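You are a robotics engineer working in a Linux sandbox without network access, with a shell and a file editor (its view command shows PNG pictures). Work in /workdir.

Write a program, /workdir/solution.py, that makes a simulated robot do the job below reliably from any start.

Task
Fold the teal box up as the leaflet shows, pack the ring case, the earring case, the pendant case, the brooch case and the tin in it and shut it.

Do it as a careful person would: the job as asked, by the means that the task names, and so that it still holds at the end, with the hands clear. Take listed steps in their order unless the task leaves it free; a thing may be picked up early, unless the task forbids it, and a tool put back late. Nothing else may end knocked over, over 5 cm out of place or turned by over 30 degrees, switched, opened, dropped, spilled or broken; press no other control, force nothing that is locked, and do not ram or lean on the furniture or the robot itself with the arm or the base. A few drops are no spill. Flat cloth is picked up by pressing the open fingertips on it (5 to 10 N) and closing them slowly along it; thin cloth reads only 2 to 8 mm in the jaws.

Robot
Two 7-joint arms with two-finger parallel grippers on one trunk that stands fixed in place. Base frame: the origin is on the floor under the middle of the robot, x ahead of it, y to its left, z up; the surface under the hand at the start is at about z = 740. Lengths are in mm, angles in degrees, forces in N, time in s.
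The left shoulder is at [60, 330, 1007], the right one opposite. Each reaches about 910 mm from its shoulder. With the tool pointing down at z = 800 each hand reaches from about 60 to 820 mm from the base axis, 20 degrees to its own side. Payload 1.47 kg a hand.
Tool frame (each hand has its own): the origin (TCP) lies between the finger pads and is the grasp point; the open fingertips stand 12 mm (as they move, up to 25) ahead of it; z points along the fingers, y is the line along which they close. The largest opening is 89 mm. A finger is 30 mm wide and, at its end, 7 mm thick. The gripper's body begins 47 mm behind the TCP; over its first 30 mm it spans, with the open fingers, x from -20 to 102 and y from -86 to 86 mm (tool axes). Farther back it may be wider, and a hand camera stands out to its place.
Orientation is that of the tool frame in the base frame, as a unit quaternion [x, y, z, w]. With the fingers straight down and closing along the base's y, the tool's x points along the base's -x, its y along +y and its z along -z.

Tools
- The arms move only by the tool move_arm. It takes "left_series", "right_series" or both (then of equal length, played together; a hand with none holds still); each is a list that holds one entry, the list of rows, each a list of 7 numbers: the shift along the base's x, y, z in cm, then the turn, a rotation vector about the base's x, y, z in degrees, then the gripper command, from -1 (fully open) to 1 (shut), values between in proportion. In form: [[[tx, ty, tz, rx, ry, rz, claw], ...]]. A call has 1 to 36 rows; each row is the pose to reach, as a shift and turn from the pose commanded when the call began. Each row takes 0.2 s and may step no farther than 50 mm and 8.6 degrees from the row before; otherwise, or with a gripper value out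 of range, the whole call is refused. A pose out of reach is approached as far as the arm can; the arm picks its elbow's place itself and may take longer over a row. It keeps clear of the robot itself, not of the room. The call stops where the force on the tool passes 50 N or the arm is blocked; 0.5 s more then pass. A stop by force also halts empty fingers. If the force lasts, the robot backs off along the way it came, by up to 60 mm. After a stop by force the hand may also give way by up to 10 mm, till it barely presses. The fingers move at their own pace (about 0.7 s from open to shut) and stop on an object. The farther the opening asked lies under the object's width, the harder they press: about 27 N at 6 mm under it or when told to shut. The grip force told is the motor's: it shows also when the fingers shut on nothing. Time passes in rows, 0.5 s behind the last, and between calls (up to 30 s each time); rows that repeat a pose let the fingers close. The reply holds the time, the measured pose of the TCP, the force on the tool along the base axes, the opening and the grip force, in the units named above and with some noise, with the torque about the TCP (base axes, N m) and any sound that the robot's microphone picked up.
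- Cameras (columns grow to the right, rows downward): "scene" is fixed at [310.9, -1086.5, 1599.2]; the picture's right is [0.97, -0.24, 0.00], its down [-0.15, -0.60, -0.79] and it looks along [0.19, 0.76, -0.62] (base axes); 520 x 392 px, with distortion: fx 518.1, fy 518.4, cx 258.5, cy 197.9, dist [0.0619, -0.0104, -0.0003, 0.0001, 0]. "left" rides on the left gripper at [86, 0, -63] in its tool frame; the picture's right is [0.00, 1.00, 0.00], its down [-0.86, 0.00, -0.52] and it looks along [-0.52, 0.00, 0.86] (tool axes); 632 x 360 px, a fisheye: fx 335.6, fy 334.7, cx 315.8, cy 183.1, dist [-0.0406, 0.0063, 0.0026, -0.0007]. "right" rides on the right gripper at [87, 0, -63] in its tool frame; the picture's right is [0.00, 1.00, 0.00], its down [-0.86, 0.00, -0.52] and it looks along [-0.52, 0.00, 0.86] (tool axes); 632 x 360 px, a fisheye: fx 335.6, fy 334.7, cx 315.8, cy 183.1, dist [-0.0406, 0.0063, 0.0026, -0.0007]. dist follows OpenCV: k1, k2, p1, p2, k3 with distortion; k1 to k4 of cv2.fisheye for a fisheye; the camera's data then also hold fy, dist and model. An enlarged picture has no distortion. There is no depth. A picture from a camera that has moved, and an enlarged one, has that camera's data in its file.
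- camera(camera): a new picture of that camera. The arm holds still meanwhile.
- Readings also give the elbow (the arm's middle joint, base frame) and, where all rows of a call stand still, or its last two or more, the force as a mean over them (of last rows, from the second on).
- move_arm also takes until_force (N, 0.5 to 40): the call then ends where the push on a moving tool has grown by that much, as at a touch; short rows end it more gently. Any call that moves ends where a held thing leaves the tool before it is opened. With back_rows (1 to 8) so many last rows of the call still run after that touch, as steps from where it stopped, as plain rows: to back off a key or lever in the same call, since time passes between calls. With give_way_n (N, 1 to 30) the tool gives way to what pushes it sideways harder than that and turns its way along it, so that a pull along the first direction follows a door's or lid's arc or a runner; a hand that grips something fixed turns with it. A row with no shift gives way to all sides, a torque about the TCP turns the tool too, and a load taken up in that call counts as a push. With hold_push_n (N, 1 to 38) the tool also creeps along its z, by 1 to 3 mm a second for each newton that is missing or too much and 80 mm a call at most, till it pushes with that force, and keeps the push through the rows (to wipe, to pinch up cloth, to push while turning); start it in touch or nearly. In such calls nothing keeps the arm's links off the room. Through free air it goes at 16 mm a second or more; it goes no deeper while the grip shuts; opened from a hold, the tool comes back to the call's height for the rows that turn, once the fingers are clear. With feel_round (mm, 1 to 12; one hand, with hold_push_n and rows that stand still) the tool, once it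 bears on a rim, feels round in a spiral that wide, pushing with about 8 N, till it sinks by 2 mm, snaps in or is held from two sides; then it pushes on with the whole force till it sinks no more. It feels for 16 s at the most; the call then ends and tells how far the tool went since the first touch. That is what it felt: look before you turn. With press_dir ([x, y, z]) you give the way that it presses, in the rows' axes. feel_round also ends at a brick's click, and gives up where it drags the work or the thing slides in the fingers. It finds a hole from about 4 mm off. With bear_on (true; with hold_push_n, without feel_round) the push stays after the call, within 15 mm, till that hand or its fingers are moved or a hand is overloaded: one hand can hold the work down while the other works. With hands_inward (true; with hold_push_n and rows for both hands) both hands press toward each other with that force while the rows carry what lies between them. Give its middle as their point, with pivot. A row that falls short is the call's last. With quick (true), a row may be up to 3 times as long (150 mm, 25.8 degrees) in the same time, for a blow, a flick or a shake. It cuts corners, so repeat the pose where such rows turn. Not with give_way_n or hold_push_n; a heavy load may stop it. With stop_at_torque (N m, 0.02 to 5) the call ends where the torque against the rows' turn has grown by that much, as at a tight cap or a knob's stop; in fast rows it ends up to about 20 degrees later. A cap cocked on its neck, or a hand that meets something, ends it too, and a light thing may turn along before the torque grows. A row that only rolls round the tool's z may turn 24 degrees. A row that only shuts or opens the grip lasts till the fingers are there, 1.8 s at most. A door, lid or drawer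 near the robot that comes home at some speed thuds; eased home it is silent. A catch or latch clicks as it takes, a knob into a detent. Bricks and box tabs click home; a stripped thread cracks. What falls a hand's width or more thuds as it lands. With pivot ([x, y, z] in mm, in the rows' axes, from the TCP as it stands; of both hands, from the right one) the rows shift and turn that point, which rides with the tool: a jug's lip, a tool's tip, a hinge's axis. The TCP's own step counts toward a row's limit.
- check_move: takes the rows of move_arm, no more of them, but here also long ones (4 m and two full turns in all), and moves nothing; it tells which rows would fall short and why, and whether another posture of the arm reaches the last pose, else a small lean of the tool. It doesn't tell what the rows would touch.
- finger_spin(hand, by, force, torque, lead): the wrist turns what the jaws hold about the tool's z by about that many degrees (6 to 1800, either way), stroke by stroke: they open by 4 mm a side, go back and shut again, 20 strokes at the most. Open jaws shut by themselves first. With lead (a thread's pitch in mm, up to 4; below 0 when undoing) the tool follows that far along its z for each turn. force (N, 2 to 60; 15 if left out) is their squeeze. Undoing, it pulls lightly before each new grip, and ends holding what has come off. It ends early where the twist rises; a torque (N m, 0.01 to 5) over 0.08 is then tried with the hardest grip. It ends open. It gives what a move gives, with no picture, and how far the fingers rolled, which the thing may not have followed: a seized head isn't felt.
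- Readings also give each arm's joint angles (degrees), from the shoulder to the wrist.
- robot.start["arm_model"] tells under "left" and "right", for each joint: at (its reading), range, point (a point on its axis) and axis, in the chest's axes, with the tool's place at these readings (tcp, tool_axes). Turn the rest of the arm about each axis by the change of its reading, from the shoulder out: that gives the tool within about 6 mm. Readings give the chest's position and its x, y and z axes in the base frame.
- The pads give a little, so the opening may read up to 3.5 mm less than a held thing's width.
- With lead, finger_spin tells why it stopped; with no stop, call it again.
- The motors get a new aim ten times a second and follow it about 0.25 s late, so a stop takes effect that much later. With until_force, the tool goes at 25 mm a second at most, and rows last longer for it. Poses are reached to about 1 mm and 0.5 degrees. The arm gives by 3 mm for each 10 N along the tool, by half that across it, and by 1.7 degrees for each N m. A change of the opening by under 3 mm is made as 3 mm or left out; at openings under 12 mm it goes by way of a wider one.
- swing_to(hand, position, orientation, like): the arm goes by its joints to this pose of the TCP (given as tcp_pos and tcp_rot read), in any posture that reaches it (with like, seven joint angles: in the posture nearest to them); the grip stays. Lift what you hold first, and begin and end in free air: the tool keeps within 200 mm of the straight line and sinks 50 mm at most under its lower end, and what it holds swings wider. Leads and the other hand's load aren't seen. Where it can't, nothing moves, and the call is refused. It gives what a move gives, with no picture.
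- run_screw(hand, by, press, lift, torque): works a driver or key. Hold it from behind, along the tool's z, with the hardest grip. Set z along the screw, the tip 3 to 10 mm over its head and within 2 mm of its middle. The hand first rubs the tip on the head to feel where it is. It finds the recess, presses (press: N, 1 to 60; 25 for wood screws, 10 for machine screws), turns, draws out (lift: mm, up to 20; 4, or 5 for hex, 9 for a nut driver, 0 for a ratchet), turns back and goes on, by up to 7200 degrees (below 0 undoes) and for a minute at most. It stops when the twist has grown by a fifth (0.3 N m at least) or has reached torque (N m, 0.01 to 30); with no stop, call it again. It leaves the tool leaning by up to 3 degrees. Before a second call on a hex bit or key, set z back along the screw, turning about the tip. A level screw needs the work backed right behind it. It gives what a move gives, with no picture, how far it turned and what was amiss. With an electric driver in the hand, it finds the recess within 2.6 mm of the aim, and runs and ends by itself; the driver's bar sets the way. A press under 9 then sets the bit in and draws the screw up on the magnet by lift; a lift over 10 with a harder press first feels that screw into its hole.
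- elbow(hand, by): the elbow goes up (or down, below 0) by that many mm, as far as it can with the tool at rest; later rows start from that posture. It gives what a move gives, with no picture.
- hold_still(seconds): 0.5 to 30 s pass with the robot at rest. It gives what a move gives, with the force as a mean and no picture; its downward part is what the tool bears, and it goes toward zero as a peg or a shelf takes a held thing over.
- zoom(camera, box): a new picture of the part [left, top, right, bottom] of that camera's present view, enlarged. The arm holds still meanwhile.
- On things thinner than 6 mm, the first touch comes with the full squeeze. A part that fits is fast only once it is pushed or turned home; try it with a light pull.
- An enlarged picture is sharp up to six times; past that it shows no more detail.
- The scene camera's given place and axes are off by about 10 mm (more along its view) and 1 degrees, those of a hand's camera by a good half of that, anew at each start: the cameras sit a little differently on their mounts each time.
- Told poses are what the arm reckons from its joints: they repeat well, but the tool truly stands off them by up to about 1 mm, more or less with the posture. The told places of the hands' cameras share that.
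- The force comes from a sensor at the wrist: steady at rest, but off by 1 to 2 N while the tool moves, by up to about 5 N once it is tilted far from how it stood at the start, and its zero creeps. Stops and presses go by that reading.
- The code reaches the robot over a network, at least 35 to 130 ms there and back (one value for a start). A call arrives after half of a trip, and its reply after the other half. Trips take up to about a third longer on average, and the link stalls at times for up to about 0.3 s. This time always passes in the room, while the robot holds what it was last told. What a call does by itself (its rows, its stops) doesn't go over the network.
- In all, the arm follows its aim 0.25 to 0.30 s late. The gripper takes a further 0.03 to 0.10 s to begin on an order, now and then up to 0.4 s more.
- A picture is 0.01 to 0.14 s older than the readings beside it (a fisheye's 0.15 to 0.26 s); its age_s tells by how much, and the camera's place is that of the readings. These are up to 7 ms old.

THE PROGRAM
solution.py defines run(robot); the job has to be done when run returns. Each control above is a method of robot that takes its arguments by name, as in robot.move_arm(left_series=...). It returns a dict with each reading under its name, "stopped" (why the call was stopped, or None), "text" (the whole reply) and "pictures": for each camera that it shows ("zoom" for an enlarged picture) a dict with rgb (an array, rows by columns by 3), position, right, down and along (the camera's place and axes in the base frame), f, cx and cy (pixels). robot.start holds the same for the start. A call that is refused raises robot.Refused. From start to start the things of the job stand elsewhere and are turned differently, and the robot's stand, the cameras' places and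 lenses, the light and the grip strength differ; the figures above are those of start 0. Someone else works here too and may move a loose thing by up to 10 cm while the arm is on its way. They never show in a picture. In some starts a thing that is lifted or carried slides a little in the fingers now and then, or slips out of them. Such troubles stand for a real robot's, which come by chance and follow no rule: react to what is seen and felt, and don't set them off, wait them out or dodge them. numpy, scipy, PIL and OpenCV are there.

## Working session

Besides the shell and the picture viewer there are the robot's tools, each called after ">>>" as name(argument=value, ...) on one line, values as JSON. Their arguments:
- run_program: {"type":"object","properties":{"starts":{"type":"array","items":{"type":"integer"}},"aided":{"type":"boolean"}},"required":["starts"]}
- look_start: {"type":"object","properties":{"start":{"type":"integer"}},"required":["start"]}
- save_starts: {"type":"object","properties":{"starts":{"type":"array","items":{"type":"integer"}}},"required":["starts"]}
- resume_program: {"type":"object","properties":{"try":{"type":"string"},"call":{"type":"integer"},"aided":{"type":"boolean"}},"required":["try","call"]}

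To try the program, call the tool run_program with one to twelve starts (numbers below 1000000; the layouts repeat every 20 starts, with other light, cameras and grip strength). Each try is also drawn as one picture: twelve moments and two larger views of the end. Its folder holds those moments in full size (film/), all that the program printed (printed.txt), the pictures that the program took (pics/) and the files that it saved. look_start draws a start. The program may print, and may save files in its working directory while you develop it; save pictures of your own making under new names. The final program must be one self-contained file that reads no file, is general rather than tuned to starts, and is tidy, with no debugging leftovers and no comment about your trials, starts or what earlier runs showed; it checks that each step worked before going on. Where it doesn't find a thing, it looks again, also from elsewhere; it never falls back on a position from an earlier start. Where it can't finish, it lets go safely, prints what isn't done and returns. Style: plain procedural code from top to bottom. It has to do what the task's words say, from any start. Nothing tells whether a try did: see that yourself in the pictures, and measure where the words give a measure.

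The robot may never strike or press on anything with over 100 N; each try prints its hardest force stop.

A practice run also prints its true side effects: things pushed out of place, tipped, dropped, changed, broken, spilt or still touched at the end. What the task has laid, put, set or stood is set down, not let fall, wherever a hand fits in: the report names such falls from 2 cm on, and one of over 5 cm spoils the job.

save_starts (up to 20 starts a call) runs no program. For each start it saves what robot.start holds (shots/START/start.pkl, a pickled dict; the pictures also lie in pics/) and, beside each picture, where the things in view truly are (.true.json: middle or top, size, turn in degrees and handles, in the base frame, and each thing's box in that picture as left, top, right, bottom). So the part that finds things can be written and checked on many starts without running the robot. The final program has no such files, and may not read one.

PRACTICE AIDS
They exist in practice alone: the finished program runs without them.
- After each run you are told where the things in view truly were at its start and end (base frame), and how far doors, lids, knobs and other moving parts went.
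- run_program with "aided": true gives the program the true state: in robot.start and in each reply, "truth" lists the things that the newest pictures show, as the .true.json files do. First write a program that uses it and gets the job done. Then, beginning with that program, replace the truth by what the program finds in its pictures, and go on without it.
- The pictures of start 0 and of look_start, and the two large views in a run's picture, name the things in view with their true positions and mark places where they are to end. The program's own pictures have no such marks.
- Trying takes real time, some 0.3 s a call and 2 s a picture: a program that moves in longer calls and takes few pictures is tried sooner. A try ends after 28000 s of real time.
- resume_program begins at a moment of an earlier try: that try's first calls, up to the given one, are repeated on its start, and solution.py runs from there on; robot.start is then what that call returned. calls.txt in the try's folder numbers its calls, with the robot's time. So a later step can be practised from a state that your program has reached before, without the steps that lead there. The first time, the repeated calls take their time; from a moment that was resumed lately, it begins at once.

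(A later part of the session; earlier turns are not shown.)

>>> resume_program(try="031_start0", call=581, aided=true)

```text
start 0: the program ran to its end; ended at 857 s after 267 calls; force stops 0; side effects: order box lid is still touched; picture: runs/032_start0/film.png
truly, at the start (base frame, mm): teal box middle [536.0, 15.0, 741.0], turned 177.0 degrees; ring case middle [496.0, 320.0, 756.0], turned 15.0 degrees; teal box inside top [536.0, 14.0, 743.0], turned 177.0 degrees; earring case middle [749.0, 296.0, 753.0], turned 25.0 degrees; pendant case middle [498.0, 411.0, 753.0], turned 91.0 degrees; brooch case middle [573.0, -449.0, 754.0], turned -118.0 degrees; tin middle [664.0, -342.0, 752.0], turned 113.0 degrees; teal box inner wall middle [544.0, 190.0, 741.0], turned to -0.0 degrees (shut 90.0, open 0.0); teal box wall top middle [542.0, 158.0, 741.0], turned to -0.0 degrees (shut 90.0, open 0.0); teal box right front ear middle [410.0, 129.0, 741.0], turned to -0.0 degrees (shut 90.0, open 0.0); teal box front wall middle [541.0, 126.0, 741.0], turned to -0.0 degrees (shut 90.0, open 0.0); teal box right lid wing middle [407.0, -199.0, 741.0], turned to 0.0 degrees (shut 90.0, open 0.0); teal box right back ear middle [401.0, -86.0, 741.0], turned to 0.0 degrees (shut 90.0, open 0.0); teal box lid middle [526.0, -201.0, 741.0], turned to 0.0 degrees (shut 90.0, open 0.0); teal box back wall middle [531.0, -95.0, 741.0], turned to -0.0 degrees (shut 90.0, open 0.0); teal box left front ear middle [671.0, 117.0, 741.0], turned to -0.0 degrees (shut 90.0, open 0.0)
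truly, at the end (base frame, mm): teal box middle [512.0, 72.0, 741.0], turned -177.0 degrees; ring case middle [496.0, 320.0, 756.0], turned 15.0 degrees; teal box inside top [512.0, 70.0, 743.0], turned -177.0 degrees; earring case middle [749.0, 296.0, 753.0], turned 25.0 degrees; pendant case middle [498.0, 411.0, 753.0], turned 91.0 degrees; brooch case middle [573.0, -449.0, 754.0], turned -118.0 degrees; tin middle [664.0, -342.0, 752.0], turned 113.0 degrees; teal box lid middle [513.0, 48.0, 842.0], turned to 62.1 degrees (shut 90.0, open 0.0); teal box lid flap middle [509.0, 121.0, 862.0], turned to 99.1 degrees (shut 90.0, open 0.0); teal box left lid wing middle [608.0, 68.0, 825.0], turned to 94.3 degrees (shut 90.0, open 0.0); teal box right lid wing middle [417.0, 57.0, 825.0], turned to 94.5 degrees (shut 90.0, open 0.0); teal box wall top middle [507.0, 150.0, 799.0], turned to 92.6 degrees (shut 90.0, open 0.0); teal box back wall middle [517.0, -13.0, 771.0], turned to 83.9 degrees (shut 90.0, open 0.0); teal box inner wall middle [508.0, 146.0, 771.0], turned to 86.7 degrees (shut 90.0, open 0.0); teal box front wall middle [507.0, 153.0, 771.0], turned to 89.5 degrees (shut 90.0, open 0.0); teal box left side middle [613.0, 78.0, 771.0], turned to 90.0 degrees (shut 90.0, open 0.0)
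truly, parts that move: teal box inner wall turns from 90 (shut) to 0 (open) degrees: -0 at the start, -0 to 91.3 on the way, 86.7 at the end; teal box wall top turns from 90 (shut) to 0 (open) degrees: -0 at the start, -0 to 94 on the way, 92.6 at the end; teal box right front ear turns from 90 (shut) to 0 (open) degrees: -0 at the start, -0 to 90.1 on the way, 89.6 at the end; teal box front wall turns from 90 (shut) to 0 (open) degrees: -0 at the start, -0 to 90.4 on the way, 89.5 at the end; teal box right lid wing turns from 90 (shut) to 0 (open) degrees: 0 at the start, 0 to 172 on the way, 94.5 at the end; teal box right back ear turns from 90 (shut) to 0 (open) degrees: 0 at the start, 0 to 172 on the way, 91.3 at the end; teal box lid turns from 90 (shut) to 0 (open) degrees: 0 at the start, -0.7 to 92.1 on the way, 62.1 at the end; teal box back wall turns from 90 (shut) to 0 (open) degrees: -0 at the start, -0 to 90.7 on the way, 83.9 at the end
```

```bash
cd /workdir; dev/L | grep -v ANG | sed 's/ears=99,99//' | head -110
```

```text
  box [524.0, 22.0, 742.0] -177.0 0
[seat] t=615.8 r tcp=[ 149.3 -231.8   26.4] F=[12.6  0.2 -0.1] gap=0.0 
  lift a=38.7 r=48.5 N=9.1 T=3.5
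[seat] t=627.9 r tcp=[ 157.1 -232.1   25.2] F=[5.5 0.3 1. ] gap=0.0 
  lift a=59.1 r=50.1 N=4.2 T=3.4
  over 172 [  63.5 -232.    10.8] [-0.3 -0.5  2.9]
  over 175 [  63.1 -232.     8.7] [ 0.2 -0.5  2.8]
  over 178 [  62.8 -231.9    7.6] [-2.1 -0.5  5.5]
  over 181 [  62.9 -231.8    7.4] [-2. -1.  8.]
     b=0 l=0 f=23 wl=172 wr=0  wt=nan [0. 0. 2.] -177.0 0
    rest b=0 l=0 f=23 wl=94 wr=0  wt=93 [0. 0. 2.] -177.0 0
   RESYNC left [ -1.1   9.3 -23.5] [-0.2, -0.3, 0.1]
   RESYNC left [11.4 -3.1 25.3] [5.6, 0.9, 23.6]
[lean] t=666.4 l tcp=[  54.3 -207.3   26.5] F=[ 4.5  2.6 27.6] gap=0.0 
  box [524.0, 31.0, 743.0] -177.0 1
[seat] t=683.2 r tcp=[-151.1 -231.3   24.4] F=[-14.    2.6   3.8] gap=0.0 
  lift a=38.8 r=49.5 N=12.6 T=3.9
[seat] t=696.5 r tcp=[-153.8 -231.3   24.4] F=[-3.8  0.5  3.1] gap=0.0 
  lift a=51.0 r=54.7 N=25.5 T=8.9
  over 172 [ -62.7 -231.4   10.3] [ 0.2 -0.8  1.7]
  over 175 [ -62.4 -231.4    8.1] [-0.4 -0.9  2.7]
  over 178 [ -62.4 -231.5    7.9] [-2.  -1.2  5.7]
  over 181 [ -62.3 -231.5    7.7] [-4.2 -1.8 10.4]
     b=1 l=0 f=23 wl=94 wr=172  wt=nan [0. 0. 3.] -177.0 1
    rest b=1 l=0 f=23 wl=94 wr=94  wt=93 [0. 0. 3.] -177.0 1
[DOWN STOPPED] t=719.7 l tcp=[  -9.4 -150.1   27.7] F=[ 0.7 -0.   2.1] gap=0.0 stopped in row 3 (left hand): the force on the tool changed by as much
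[lean] t=728.3 l tcp=[ -11.4 -149.1   26.4] F=[ 0.8  2.4 27.9] gap=0.0 
  box [517.0, 34.0, 743.0] -178.0 1
[seat] t=743.1 r tcp=[   0.2 -353.3   25.1] F=[-1.3 -4.8  2.6] gap=0.0 
  lift a=60.0 r=47.6 N=0.9 T=3.1
  over 172 [   0.2 -267.3    9.9] [ 0.3 -1.5  2.1]
  over 175 [   0.4 -267.     9.2] [-1.  -1.7  5.2]
  over 178 [   0.4 -267.1    9.1] [-2.5 -2.2  8.2]
     b=1 l=0 f=172 wl=94 wr=94  wt=nan [0. 0. 3.] -178.0 1
    rest b=1 l=0 f=99 wl=94 wr=94  wt=93 [0. 0. 3.] -178.0 1
[lean] t=772.7 l tcp=[38.5  8.9 26.9] F=[-3.2  1.5 26.8] gap=0.0 
  box [516.0, 35.0, 741.0] -178.0 0
[seat] t=788.9 r tcp=[   0.3 -307.3   25.2] F=[-0.4 -4.1  2.7] gap=0.0 
    seat b=2 l=-1 f=99 wl=94 wr=94  wt=93 [0. 0. 1.] -178.0 0
  b=6 dr=0.0 N=3.6 Q=-0.0
     b=7 l=-1 f=99 wl=94 wr=94  wt=93 [0. 0. 1.] -178.0 0
  b=15 dr=-0.2 N=2.9 Q=-0.1
     b=17 l=-1 f=99 wl=94 wr=94  wt=93 [0. 0. 1.] -178.0 0
  b=30 dr=-0.8 N=0.5 Q=0.1
     b=30 l=2 f=99 wl=94 wr=94  wt=93 [0. 0. 1.] -178.0 0
  b=45 dr=-2.5 N=0.3 Q=0.2
     b=44 l=4 f=99 wl=94 wr=94 ears=99,nan wt=93 [0. 0. 1.] -178.0 0
  b=60 dr=-4.4 N=0.2 Q=0.4
     b=59 l=6 f=99 wl=94 wr=94 ears=99,nan wt=93 [0. 0. 1.] -178.0 0
  b=75 dr=-6.3 N=-0.1 Q=0.4
     b=72 l=7 f=99 wl=nan wr=94  wt=93 [0. 0. 1.] -178.0 0
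  b=88 dr=-8.3 N=-0.0 Q=0.4
     b=85 l=8 f=99 wl=94 wr=94  wt=93 [0. 0. 1.] -178.0 0
  b=94 dr=-10.3 N=1.7 Q=6.1
     b=90 l=8 f=97 wl=94 wr=94 ears=99,nan wt=93 [0. 0. 1.] -178.0 0
    rest b=32 l=nan f=98 wl=nan wr=nan  wt=93 [0. 0. 1.] -178.0 0
  box [515.0, 35.0, 741.0] -177.0 0
[brace] t=814.9 l tcp=[ -2.3 103.9  66. ] F=[ 0.1 -0.2 -0.3] gap=0.0 
[up] t=829.6 r tcp=[   1.2 -112.3  199.2] F=[-0.5 -0.3  0.4] gap=0.0 
     b=84 l=6 f=98 wl=94 wr=94 ears=nan,nan wt=93 [0. 1. 2.] -177.0 0
[100] t=831.3 r tcp=[  0.9 -85.4 197.5] F=[-0.4 -0.4  0.7] gap=0.0 
     b=nan l=9 f=98 wl=94 wr=94 ears=nan,nan wt=93 [0. 1. 2.] -177.0 0
[112] t=833.0 r tcp=[  0.6 -59.4 192.6] F=[-0.1 -0.9  1. ] gap=0.0 
     b=nan l=20 f=98 wl=94 wr=94 ears=nan,nan wt=93 [0. 1. 2.] -177.0 0
[125] t=834.7 r tcp=[  1.2 -32.1 180.9] F=[-0.6 -0.8  0.8] gap=0.0 
     b=nan l=34 f=98 wl=94 wr=94 ears=nan,nan wt=93 [0. 1. 2.] -177.0 0
[135] t=838.0 r tcp=[  1.4 -13.8 168.8] F=[-0.2 -0.5  1.4] gap=0.0 
     b=91 l=34 f=98 wl=94 wr=94  wt=93 [ 0. 28.  1.] -177.0 0
[145] t=839.7 r tcp=[  1.    2.3 153.5] F=[-0.4 -0.2  1.4] gap=0.0 
     b=91 l=44 f=98 wl=94 wr=94  wt=93 [-1. 30.  1.] -177.0 0
[153] t=841.4 r tcp=[  0.8  13.4 140. ] F=[-0.4 -0.2  1.3] gap=0.0 
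     b=91 l=54 f=98 wl=94 wr=94  wt=93 [-1. 32.  1.] -177.0 0
[160] t=843.0 r tcp=[  1.1  21.4 126.8] F=[-0.2 -0.4  1.1] gap=0.0 
     b=91 l=63 f=98 wl=94 wr=94 ears=99,nan wt=93 [-1. 34.  1.] -177.0 0
[166] t=844.5 r tcp=[  1.1  26.  114.8] F=[0.1 0.  1.3] gap=0.0 
     b=91 l=70 f=98 wl=94 wr=94 ears=99,nan wt=93 [-1. 35.  1.] -177.0 0
[171] t=846.0 r tcp=[  1.1  30.  104.8] F=[-0.3 -0.1  0.9] gap=0.0 
     b=91 l=77 f=99 wl=94 wr=94 ears=99,nan wt=93 [-2. 36.  1.] -177.0 0
[175] t=847.5 r tcp=[ 0.5 31.4 95.9] F=[0.6 0.2 1. ] gap=0.0 
     b=91 l=82 f=99 wl=94 wr=94 ears=99,nan wt=93 [-2. 36.  1.] -177.0 0
[178] t=848.9 r tcp=[ 0.3 31.4 88.6] F=[-0.2  0.5  1. ] gap=0.0 
     b=91 l=87 f=99 wl=94 wr=94 ears=99,nan wt=93 [-2. 36.  1.] -177.0 0
[180] t=850.4 r tcp=[ 0.6 31.9 84.7] F=[-0.2  0.3  1.2] gap=0.0 
     b=91 l=90 f=99 wl=94 wr=94 ears=99,nan wt=93 [-2. 36.  1.] -177.0 0
[182] t=851.9 r tcp=[ 0.8 32.  82.3] F=[-1.5 -0.9  4.3] gap=0.0 
     b=91 l=92 f=99 wl=94 wr=94 ears=99,nan wt=93 [-2. 36.  1.] -177.0 0
[184] t=853.4 r tcp=[ 0.9 32.  81.9] F=[-3.1 -1.4  9.1] gap=0.0 
     b=91 l=92 f=99 wl=94 wr=94 ears=99,nan wt=93 [-1. 37.  1.] -177.0 0
    15 up b=89 l=88 f=99 wl=94 wr=94  wt=93 [-2. 36.  1.] -177.0 0
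    up b=84 l=62 f=99 wl=94 wr=94 ears=nan,91 wt=93 [-1. 37.  1.] -177.0 0
```

```bash
cd /workdir && ls && ls dev && wc dev/lib*.py
```

```text
dev
pics
runs
shots
solution.py
start0
v
L
e1.py
e10.py
e11.py
e12.py
e13.py
e14.py
e15.py
e16.py
e17.py
e18.py
e19.py
e2.py
e20.py
e21.py
e22.py
e23.py
e3.py
e4.py
e5.py
e6.py
e7.py
e8.py
e9.py
lib0.py
lib1.py
lib2.py
lib3.py
lib4.py
lib5.py
lib6.py
m.py
rect.py
   83   344  4652 dev/lib0.py
   67   252  4177 dev/lib1.py
   87   323  4797 dev/lib2.py
   41   143  2625 dev/lib3.py
   49   191  3308 dev/lib4.py
   33   112  1946 dev/lib5.py
   36   123  2196 dev/lib6.py
  396  1488 23701 total
```

```bash
cd /workdir && cat dev/lib0.py dev/lib1.py dev/lib2.py
```

```text
import numpy as np, cv2, pickle
from scipy.spatial.transform import Rotation as Rot
S={}
H=('left','right')
def init(robot):
    S['robot']=robot; S['r']=robot.start; S['log']=[]
    S['cmd']={h:meas(h) for h in H}
    S['claw']={h:(-1.0 if robot.start[h+'_finger_gap']>85 else 1.0) for h in H}
def meas(h):
    r=S['r']; return np.array(r[h+'_tcp_pos'],float),Rot.from_quat(r[h+'_tcp_rot']).as_matrix()
def unit(v):
    v=np.array(v,float); return v/np.linalg.norm(v)
def rot(axis,deg): return Rot.from_rotvec(unit(axis)*np.radians(deg)).as_matrix()
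def frame(z,x):
    z=unit(z); x=np.array(x,float); x=unit(x-z*(x@z)); return np.column_stack([x,np.cross(z,x),z])
DOWN=frame([0,0,-1],[-1,0,0])
def report(tag=''):
    r=S['r']
    print(f"[{tag}] t={r['time']} stop={r['stopped']}",*[f"| {h[0]} p={r[h+'_tcp_pos']} F={r[h+'_contact_force']} gap={r[h+'_finger_gap']}" for h in H])
def move(left=None,right=None,step=40,turn=7,tag=None,**kw):
    """lists of (pos,R,claw[,nrows]) waypoints, same length"""
    W={h:w for h,w in (('left',left),('right',right)) if w is not None}
    W={h:([w] if isinstance(w,tuple) else w) for h,w in W.items()}
    n=len(next(iter(W.values())))
    rows={h:[] for h in W}; cur={h:(*S['cmd'][h],S['claw'][h]) for h in W}
    for i in range(n):
        k=1; tgt={}
        for h in W:
            w=W[h][i]; p0,R0,c0=cur[h]
            p=p0 if w[0] is None else np.array(w[0],float); R=R0 if w[1] is None else w[1]; c=c0 if w[2] is None else w[2]
            tgt[h]=(p,R,c)
            k=max(k,int(np.ceil(np.linalg.norm(p-p0)/step-1e-6)),int(np.ceil(np.degrees(Rot.from_matrix(R@R0.T).magnitude())/turn-1e-6)),w[3] if len(w)>3 else 1)
        for h in W:
            p0,R0,c0=cur[h]; p,R,c=tgt[h]; rv=Rot.from_matrix(R@R0.T).as_rotvec()
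            for j in range(1,k+1): rows[h].append((p0+(p-p0)*j/k,Rot.from_rotvec(rv*j/k).as_matrix()@R0,c))
            cur[h]=tgt[h]
    N=len(next(iter(rows.values())))
    for a in range(0,N,36):
        args={}
        for h in W:
            p0,R0=S['cmd'][h]
            args[h+'_series']=[[[*map(float,(p-p0)/10),*map(float,np.degrees(Rot.from_matrix(R@R0.T).as_rotvec())),float(c)] for p,R,c in rows[h][a:a+36]]]
        r=S['r']=S['robot'].move_arm(**args,**kw)
        for h in W:
            p,R,c=rows[h][a:a+36][-1]; S['claw'][h]=c
            S['cmd'][h]=meas(h) if (r['stopped'] or kw.get('hold_push_n') or kw.get('give_way_n')) else (p,R)
            if len(rows[h])>1 and np.allclose(rows[h][-1][0],rows[h][-2][0]) and a+36>=N and np.linalg.norm(meas(h)[0]-S['cmd'][h][0])>3.5+np.linalg.norm(r[h+'_contact_force']):
                print('   RESYNC',h,(meas(h)[0]-S['cmd'][h][0]).round(1),r[h+'_contact_force']); S['cmd'][h]=meas(h)
        for ln in r['text'].split('\n'):
            if not ln.startswith(('time','left_','right_','chest','left joints','right joints','stops so','stopped in')) and ln.strip(): print('   TXT',ln[:200])
        if 'out of reach' in r['text'] or 'passed its limit' in (r['stopped'] or ''): raise RuntimeError(r['text'][:200])
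        if r['stopped']: break
    if tag is not None: report(tag)
    return r
def shot(cam,name=None,box=None):
    r=S['robot'].camera(camera=cam) if box is None else S['robot'].zoom(camera=cam,box=[int(b) for b in box])
    p=r['pictures'][cam if box is None else 'zoom']
    if name:
        cv2.imwrite(name+'.png',p['rgb'][:,:,::-1]); pickle.dump((p,{k:v for k,v in S['r'].items() if k!='pictures'},r.get('truth')),open(name+'.pkl','wb'))
    S['truth']=r.get('truth')
    return p
def project(p,X):
    X=np.atleast_2d(X)-p['position']; x,y,z=X@p['right'],X@p['down'],X@p['along']
    if p.get('model')=='fisheye':
        r=np.hypot(x,y)+1e-9; t=np.arctan2(r,z); k=p['dist']; d=t*(1+k[0]*t**2+k[1]*t**4+k[2]*t**6+k[3]*t**8)
        u,v=x/r*d,y/r*d
    else:
        u,v=x/z,y/z
        if 'dist' in p:
            k=p['dist']; r2=u*u+v*v; f=1+k[0]*r2+k[1]*r2**2+k[4]*r2**3
            u,v=u*f+2*k[2]*u*v+k[3]*(r2+2*u*u),v*f+k[2]*(r2+2*v*v)+2*k[3]*u*v
    return np.column_stack([p['cx']+p['f']*u,p['cy']+p.get('fy',p['f'])*v])
def zoom_at(cam,p,X,half,name=None):
    u,v=project(p,X)[0]; h,w=p['rgb'].shape[:2]; hy=half*h/w
    u=np.clip(u,half,w-half); v=np.clip(v,hy,h-hy)
    return shot(cam,name,[u-half,v-hy,u+half,v+hy])
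def look_pose(campos,target,xhint):
    """tool pose that puts the hand camera at campos looking at target; tool x leans toward xhint"""
    A=frame(np.array(target,float)-campos,xhint)
    R=A@frame([-0.517,0,0.856],[1,0,0]).T
    return np.array(campos,float)-R@[86,0,-63],R
def truth():
    return {t['name']:t for t in (S.get('truth') or S['r'].get('truth') or [])}
JP=np.array([[0,0,0],[0,0,0],[0,0,293],[52.5,0,293],[-25,0,635.5],[-25,0,635.5],[-101,0,732.5],[-101,0,882.3]],float)
JR=np.array([[-175,175],[-116,118],[-175,175],[-3,181],[-175,175],[-95,178],[-175,175]],float)
SG={'left':1,'right':-1}
def fk(h,q):
    R=np.eye(3); p=np.array([60,330.*SG[h],1007]); P=[];A=[];Rs=[]
    for i in range(7):
        a=np.array([0,1.,0]) if i%2 else np.array([0,0,-1.*SG[h]])
        P.append(p);A.append(R@a); R=R@rot(a,q[i]); Rs.append(R); p=p+R@(JP[i+1]-JP[i])
    return p,R@np.diag([-1.,-1,1]),np.array(P),np.array(A),Rs
def ik(h,pos,R,q0,j3=None,it=80):
    q=np.array(q0,float)
    for _ in range(it):
        p,Rq,P,A,_r=fk(h,q)
        e=np.r_[pos-p,300*Rot.from_matrix(R@Rq.T).as_rotvec()]
        J=np.vstack([np.cross(A,p-P).T,300*A.T])
        if j3 is not None:
            J=np.vstack([J,[0,0,100,0,0,0,0]]); e=np.r_[e,100*np.radians(j3-q[2])]
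        if np.abs(e).max()<.05: break
        d=np.degrees(J.T@np.linalg.solve(J@J.T+25*np.eye(len(e)),e))
        q=np.clip(q+d*min(1,20/np.abs(d).max()),JR[:,0],JR[:,1])
    return q,np.abs(e[:6]).max()
def posture(h,pos,R,j3=0):
    best=None
    d=np.array(pos)-R[:,2]*200-[60,330*SG[h],0]
    for j7 in (-140,-50,50,140):
        q,e=ik(h,np.array(pos,float),R,[-SG[h]*np.degrees(np.arctan2(d[1],d[0])),0,j3,120,0,65,j7],j3)
        c=e+max(0,abs(q[6])-150)*.01+abs(q[4])*.001
        if best is None or c<best[0]: best=(c,q,e)
    return best[1],best[2]
def swing(h,pos,R,j3=0,tag=None):
    q,e=posture(h,pos,R,j3)
    S['r']=S['robot'].swing_to(hand=h,position=[float(x) for x in pos],orientation=[float(x) for x in Rot.from_matrix(R).as_quat()],like=[float(x) for x in q])
    S['cmd'][h]=(np.array(pos,float),R)
    if tag: report(tag); print('   want',q.round(0),round(e,1),'got',S['r'][h+'_joint angles'],S['r'][h+'_elbow'])
Z=np.array([0,0,1.])
def setbox():
    T=truth(); b=T['teal box']
    a=np.radians(b['yaw']-180)
    ws=[t for n,t in T.items() if n in('teal box lid','teal box inner wall','teal box lid flap') and abs(t['now'])<1]
    if ws:
        w=max(ws,key=lambda t:np.linalg.norm(np.subtract(t['centre'],b['centre']))); d=np.subtract(w['centre'],b['centre'])*(1 if 'inner' in w['name'] else -1)
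        a=np.arctan2(-d[0],d[1])
    S['O']=np.array([*b['centre'][:2],740.]); S['U']=np.array([np.cos(a),np.sin(a),0]); S['V']=np.array([-np.sin(a),np.cos(a),0])
def B(u,v,z): return S['O']+u*S['U']+v*S['V']+z*Z
def D(u,v,z): return u*S['U']+v*S['V']+z*Z
def loc(X,d=False):
    X=np.array(X)-(0 if d else S['O']); return np.array([X@S['U'],X@S['V'],X[2]])
def angles(tag='',cam='scene',name=None):
    shot(cam,name); T=truth()
    print('  ANG',tag,{n[9:]:t['now'] for n,t in T.items() if 'now' in t and abs(t['now'])>.4},T.get('teal box',{}).get('centre'),T.get('teal box',{}).get('yaw'),'tilt',T.get('teal box',{}).get('tilt'))
def rep(h,tag=''):
    r=S['r']; print(f"[{tag}] t={r['time']} {h[0]} tcp={loc(r[h+'_tcp_pos']).round(1)} F={loc(r[h+'_contact_force'],1).round(1)} gap={r[h+'_finger_gap']}",r['stopped'] or '')
def snap(name,X=None,half=75):
    zoom_at('scene',S['robot'].start['pictures']['scene'] if 'scene' in S['robot'].start.get('pictures',{}) else S.setdefault('sc',None) or S.__setitem__('sc',shot('scene')) or S['sc'],B(0,0,30) if X is None else X,half,name)
    T=truth()
    print('  ANG',name,{n[9:]:t['now'] for n,t in T.items() if 'now' in t and abs(t['now'])>.4},T.get('teal box',{}).get('centre'),T.get('teal box',{}).get('yaw'),'tilt',T.get('teal box',{}).get('tilt'))
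def print(*a,**k):
    with open('log.txt','a') as f: f.write(' '.join(str(x) for x in a)+'\n')
def mf(h): return np.array(S['r'].get(h+'_mean force',S['r'][h+'_contact_force']))
def rep(h,tag=''):
    r=S['r']; print(f"[{tag}] t={r['time']} {h[0]} tcp={loc(r[h+'_tcp_pos']).round(1)} F={loc(mf(h)-S.get('F0'+h,0),1).round(1)} gap={r[h+'_finger_gap']}",(r['stopped'] or '')[:70])
def go(h,p,R=None,c=None,n=1,settle=2,**kw):
    return move(**{h:[(p,R,c,n)]+[(None,None,None,settle)]*(settle>0)},**kw)
def zero(h):
    move(**{h:[(None,None,None,3)]}); S['F0'+h]=mf(h)
def force(h): return mf(h)-S.get('F0'+h,0)
np.set_printoptions(suppress=True,linewidth=200)
FH,BH='left','right'
def gap_of(c): return 44.45*(1-c)
def claw_of(g): return 1-g/44.45
def reach(g): return -30+np.sqrt(55**2-(g/2-8.6)**2)
def tip(h):
    p,R=meas(h); return loc(p+reach(S['r'][h+'_finger_gap'])*R[:,2])
def Fl(h): return loc(force(h),1)
def tool(z,x): return frame(D(*z),D(*x))
def at(t,R,g=0,n=1): return (B(*t)-reach(g)*R[:,2],R,claw_of(g),n)
def to(h,*w,**kw): return move(**{h:list(w)},**kw)
STILL=(None,None,None,2)
def nudge(h,d,settle=2): return go(h,S['cmd'][h][0]+D(*d),settle=settle)
def down(h,t,R,g=0,f=8):
    r=to(h,at(t,R,g),until_force=f,step=5)
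    if r['stopped']: rep(h,'DOWN STOPPED')
    return not r['stopped']
def resync():
    shot('scene'); setbox(); b=truth()['teal box']; print('  box',b['centre'],b['yaw'],b['tilt'])
def state(tag=''):
    T={}
    for c in ('scene','left','right'): shot(c); T.update(truth())
    print('  STATE',tag,{n[9:]:t['now'] for n,t in T.items() if 'now' in t and abs(t['now'])>.9},T['teal box']['centre'],T['teal box']['yaw'],T['teal box']['tilt'])
def tr(name):
    for c in ('scene','left','right'):
        shot(c); T=truth()
        if 'teal box '+name in T: return T['teal box '+name]['now']
def lean(h,u,v,R,lat=(0,0),N=35):
    low=3+np.abs(R[2,:2])@[15,7]
    to(h,at((u,v,95),R)); to(h,at((u,v,low+20),R),step=20); down(h,(u,v,low+2),R); zero(h)
    for want in (5,14,24,N,N,N):
        F=Fl(h); e=np.array([*(np.array(lat)*want/N-F[:2]),want-F[2]])
        if want==N and np.abs(e).max()<3: break
        nudge(h,-e*[.6,.6,.35]-[0,0,2*(F[2]<1)])
    rep(h,'lean')
def unlean(h,up=90):
    p,R=meas(h); to(h,(p+Z*2,R,None,3),(p+Z*up,R,None))
def cs(a): return np.cos(np.radians(a)),np.sin(np.radians(a))
def seat(h,hinge,out,L,R,N):
    """fingertip on the table, pushing on the free edge"""
    p=hinge+out*(L+12); p[2]=0
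    to(h,at(p+[0,0,tip(h)[2]],R),at(p+[0,0,14],R),step=20); down(h,p+[0,0,2],R); zero(h)
    for i in range(8):
        nudge(h,(0,0,-1.2))
        if Fl(h)[2]>1.5: break
    for i in range(12):
        F=Fl(h); n=F@out
        if n>N-1.5: break
        nudge(h,-out*np.clip((N-n)*.6,1,5)+[0,0,.25*(F[2]-2)])
    rep(h,'seat')
def lift(h,out,L,a0,a1,N,T=4):
    e=lambda a:out*cs(a)[0]+Z*cs(a)[1]
    C=np.array([.65,.65,.3]); p0=S['cmd'][h][0]; F0=Fl(h); c0=tip(h)
    to(h,*[(p0+D(*(L*(e(a)-e(a0))-C*(N*e(a)-T*min(1,(a-a0)/15)*e(a+90)-F0))),None,None) for a in np.linspace(a0,a1,7)[1:]],STILL)
    r=tip(h)-c0+L*e(a0); a=np.degrees(np.arctan2(r[2],r@out)); F=Fl(h)
    print(f'  lift a={a:.1f} r={np.linalg.norm(r):.1f} N={F@e(a):.1f} T={-F@e(a+90):.1f}')
    return a,np.linalg.norm(F)
def letgo(h,out,d=30):
    p,_=meas(h); to(h,(p+D(*out)*3,None,None,1),(p+D(*out)*d,None,None,3))
def side(h,su,R,name,dwell=0):
    out=np.array([su,0,0.]); hinge=np.array([su*101.5,(30 if h==FH else -30),1.5])
    to(h,at(hinge+out*70+Z*60,R))
    seat(h,hinge,out,58,R,14); lift(h,out,58,0,36,14); print('   ',tr(name)); letgo(h,out,22); a0=tr(name); print('  rest',a0)
    seat(h,hinge,out,58,R,7); c=tip(h); a,f=lift(h,out,58,a0,60,7); print('   ',tr(name))
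    r=50
    def P(a):
        c,s=cs(a); return hinge+out*((58 if a<90 else r)*c+1.5*s+7)+Z*(58*s-8 if a<90 else r*s-1.5*c)
    to(h,*[at(P(a),R) for a in np.arange(68,124,7.5)],at(P(123),R),STILL); print('  over',Fl(h).round(1),tr(name))
    if dwell: S['r']=S['robot'].hold_still(seconds=dwell); print('  dwell',Fl(h).round(1))
    to(h,at(P(105),R),at(P(90)+Z*3,R),at(P(90)+out*40+Z*8,R),at(P(90)+out*40+Z*50,R),step=15); print('  rest',tr(name))
def ear(h,su,sv,R,name):
    P=lambda u,v,z=30:at((su*u,sv*(78.3+v),z),R)
    to(h,P(150,45,100)); down(h,(su*150,sv*123.3,30),R); zero(h)
    for u,v in ((90,45),(72,32),(68,12),(70,-12),(74,-24)):
        to(h,P(u,v),STILL,step=10); print('  ear',u,v,Fl(h).round(1),tr(name),tr(name.split()[0]+' side'))
    to(h,P(68,10),P(62,50),P(62,50,100),step=15); print('  rest',tr(name))
def raw(h,tag=''):
    r=S['r']; R=meas(h)[1]
    print(f"  {tag} tip={tip(h).round(1)} cmdtip={loc(S['cmd'][h][0]+reach(r[h+'_finger_gap'])*S['cmd'][h][1][:,2]).round(1)} F={loc(mf(h),1).round(1)} M={loc(r[h+'_moment'],1).round(2)} gap={r[h+'_finger_gap']} q={np.round(r[h+'_joint angles']).astype(int).tolist()}")
def allang(tag='',cams=('scene','left','right')):
    T={}
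    for c in cams: shot(c); T.update(truth())
    ab=lambda n:''.join(w[0] for w in n[9:].split())
    b=T.get('teal box')
    print('   A',tag,' '.join(f"{ab(n)}={t['now']:.0f}" for n,t in sorted(T.items()) if 'now' in t and abs(t['now'])>.9),*( (loc(b['centre'])[:2].round(0),b['yaw'],b['tilt']) if b else ()))
    return {ab(n):t['now'] for n,t in T.items() if 'now' in t}
def free(h,up=90):
    p,R=meas(h); to(h,(S['cmd'][h][0]+Z*30,R,None,4),(None,None,None,3)); S['cmd'][h]=meas(h); to(h,(meas(h)[0]+Z*(up-20),R,None),STILL)
```

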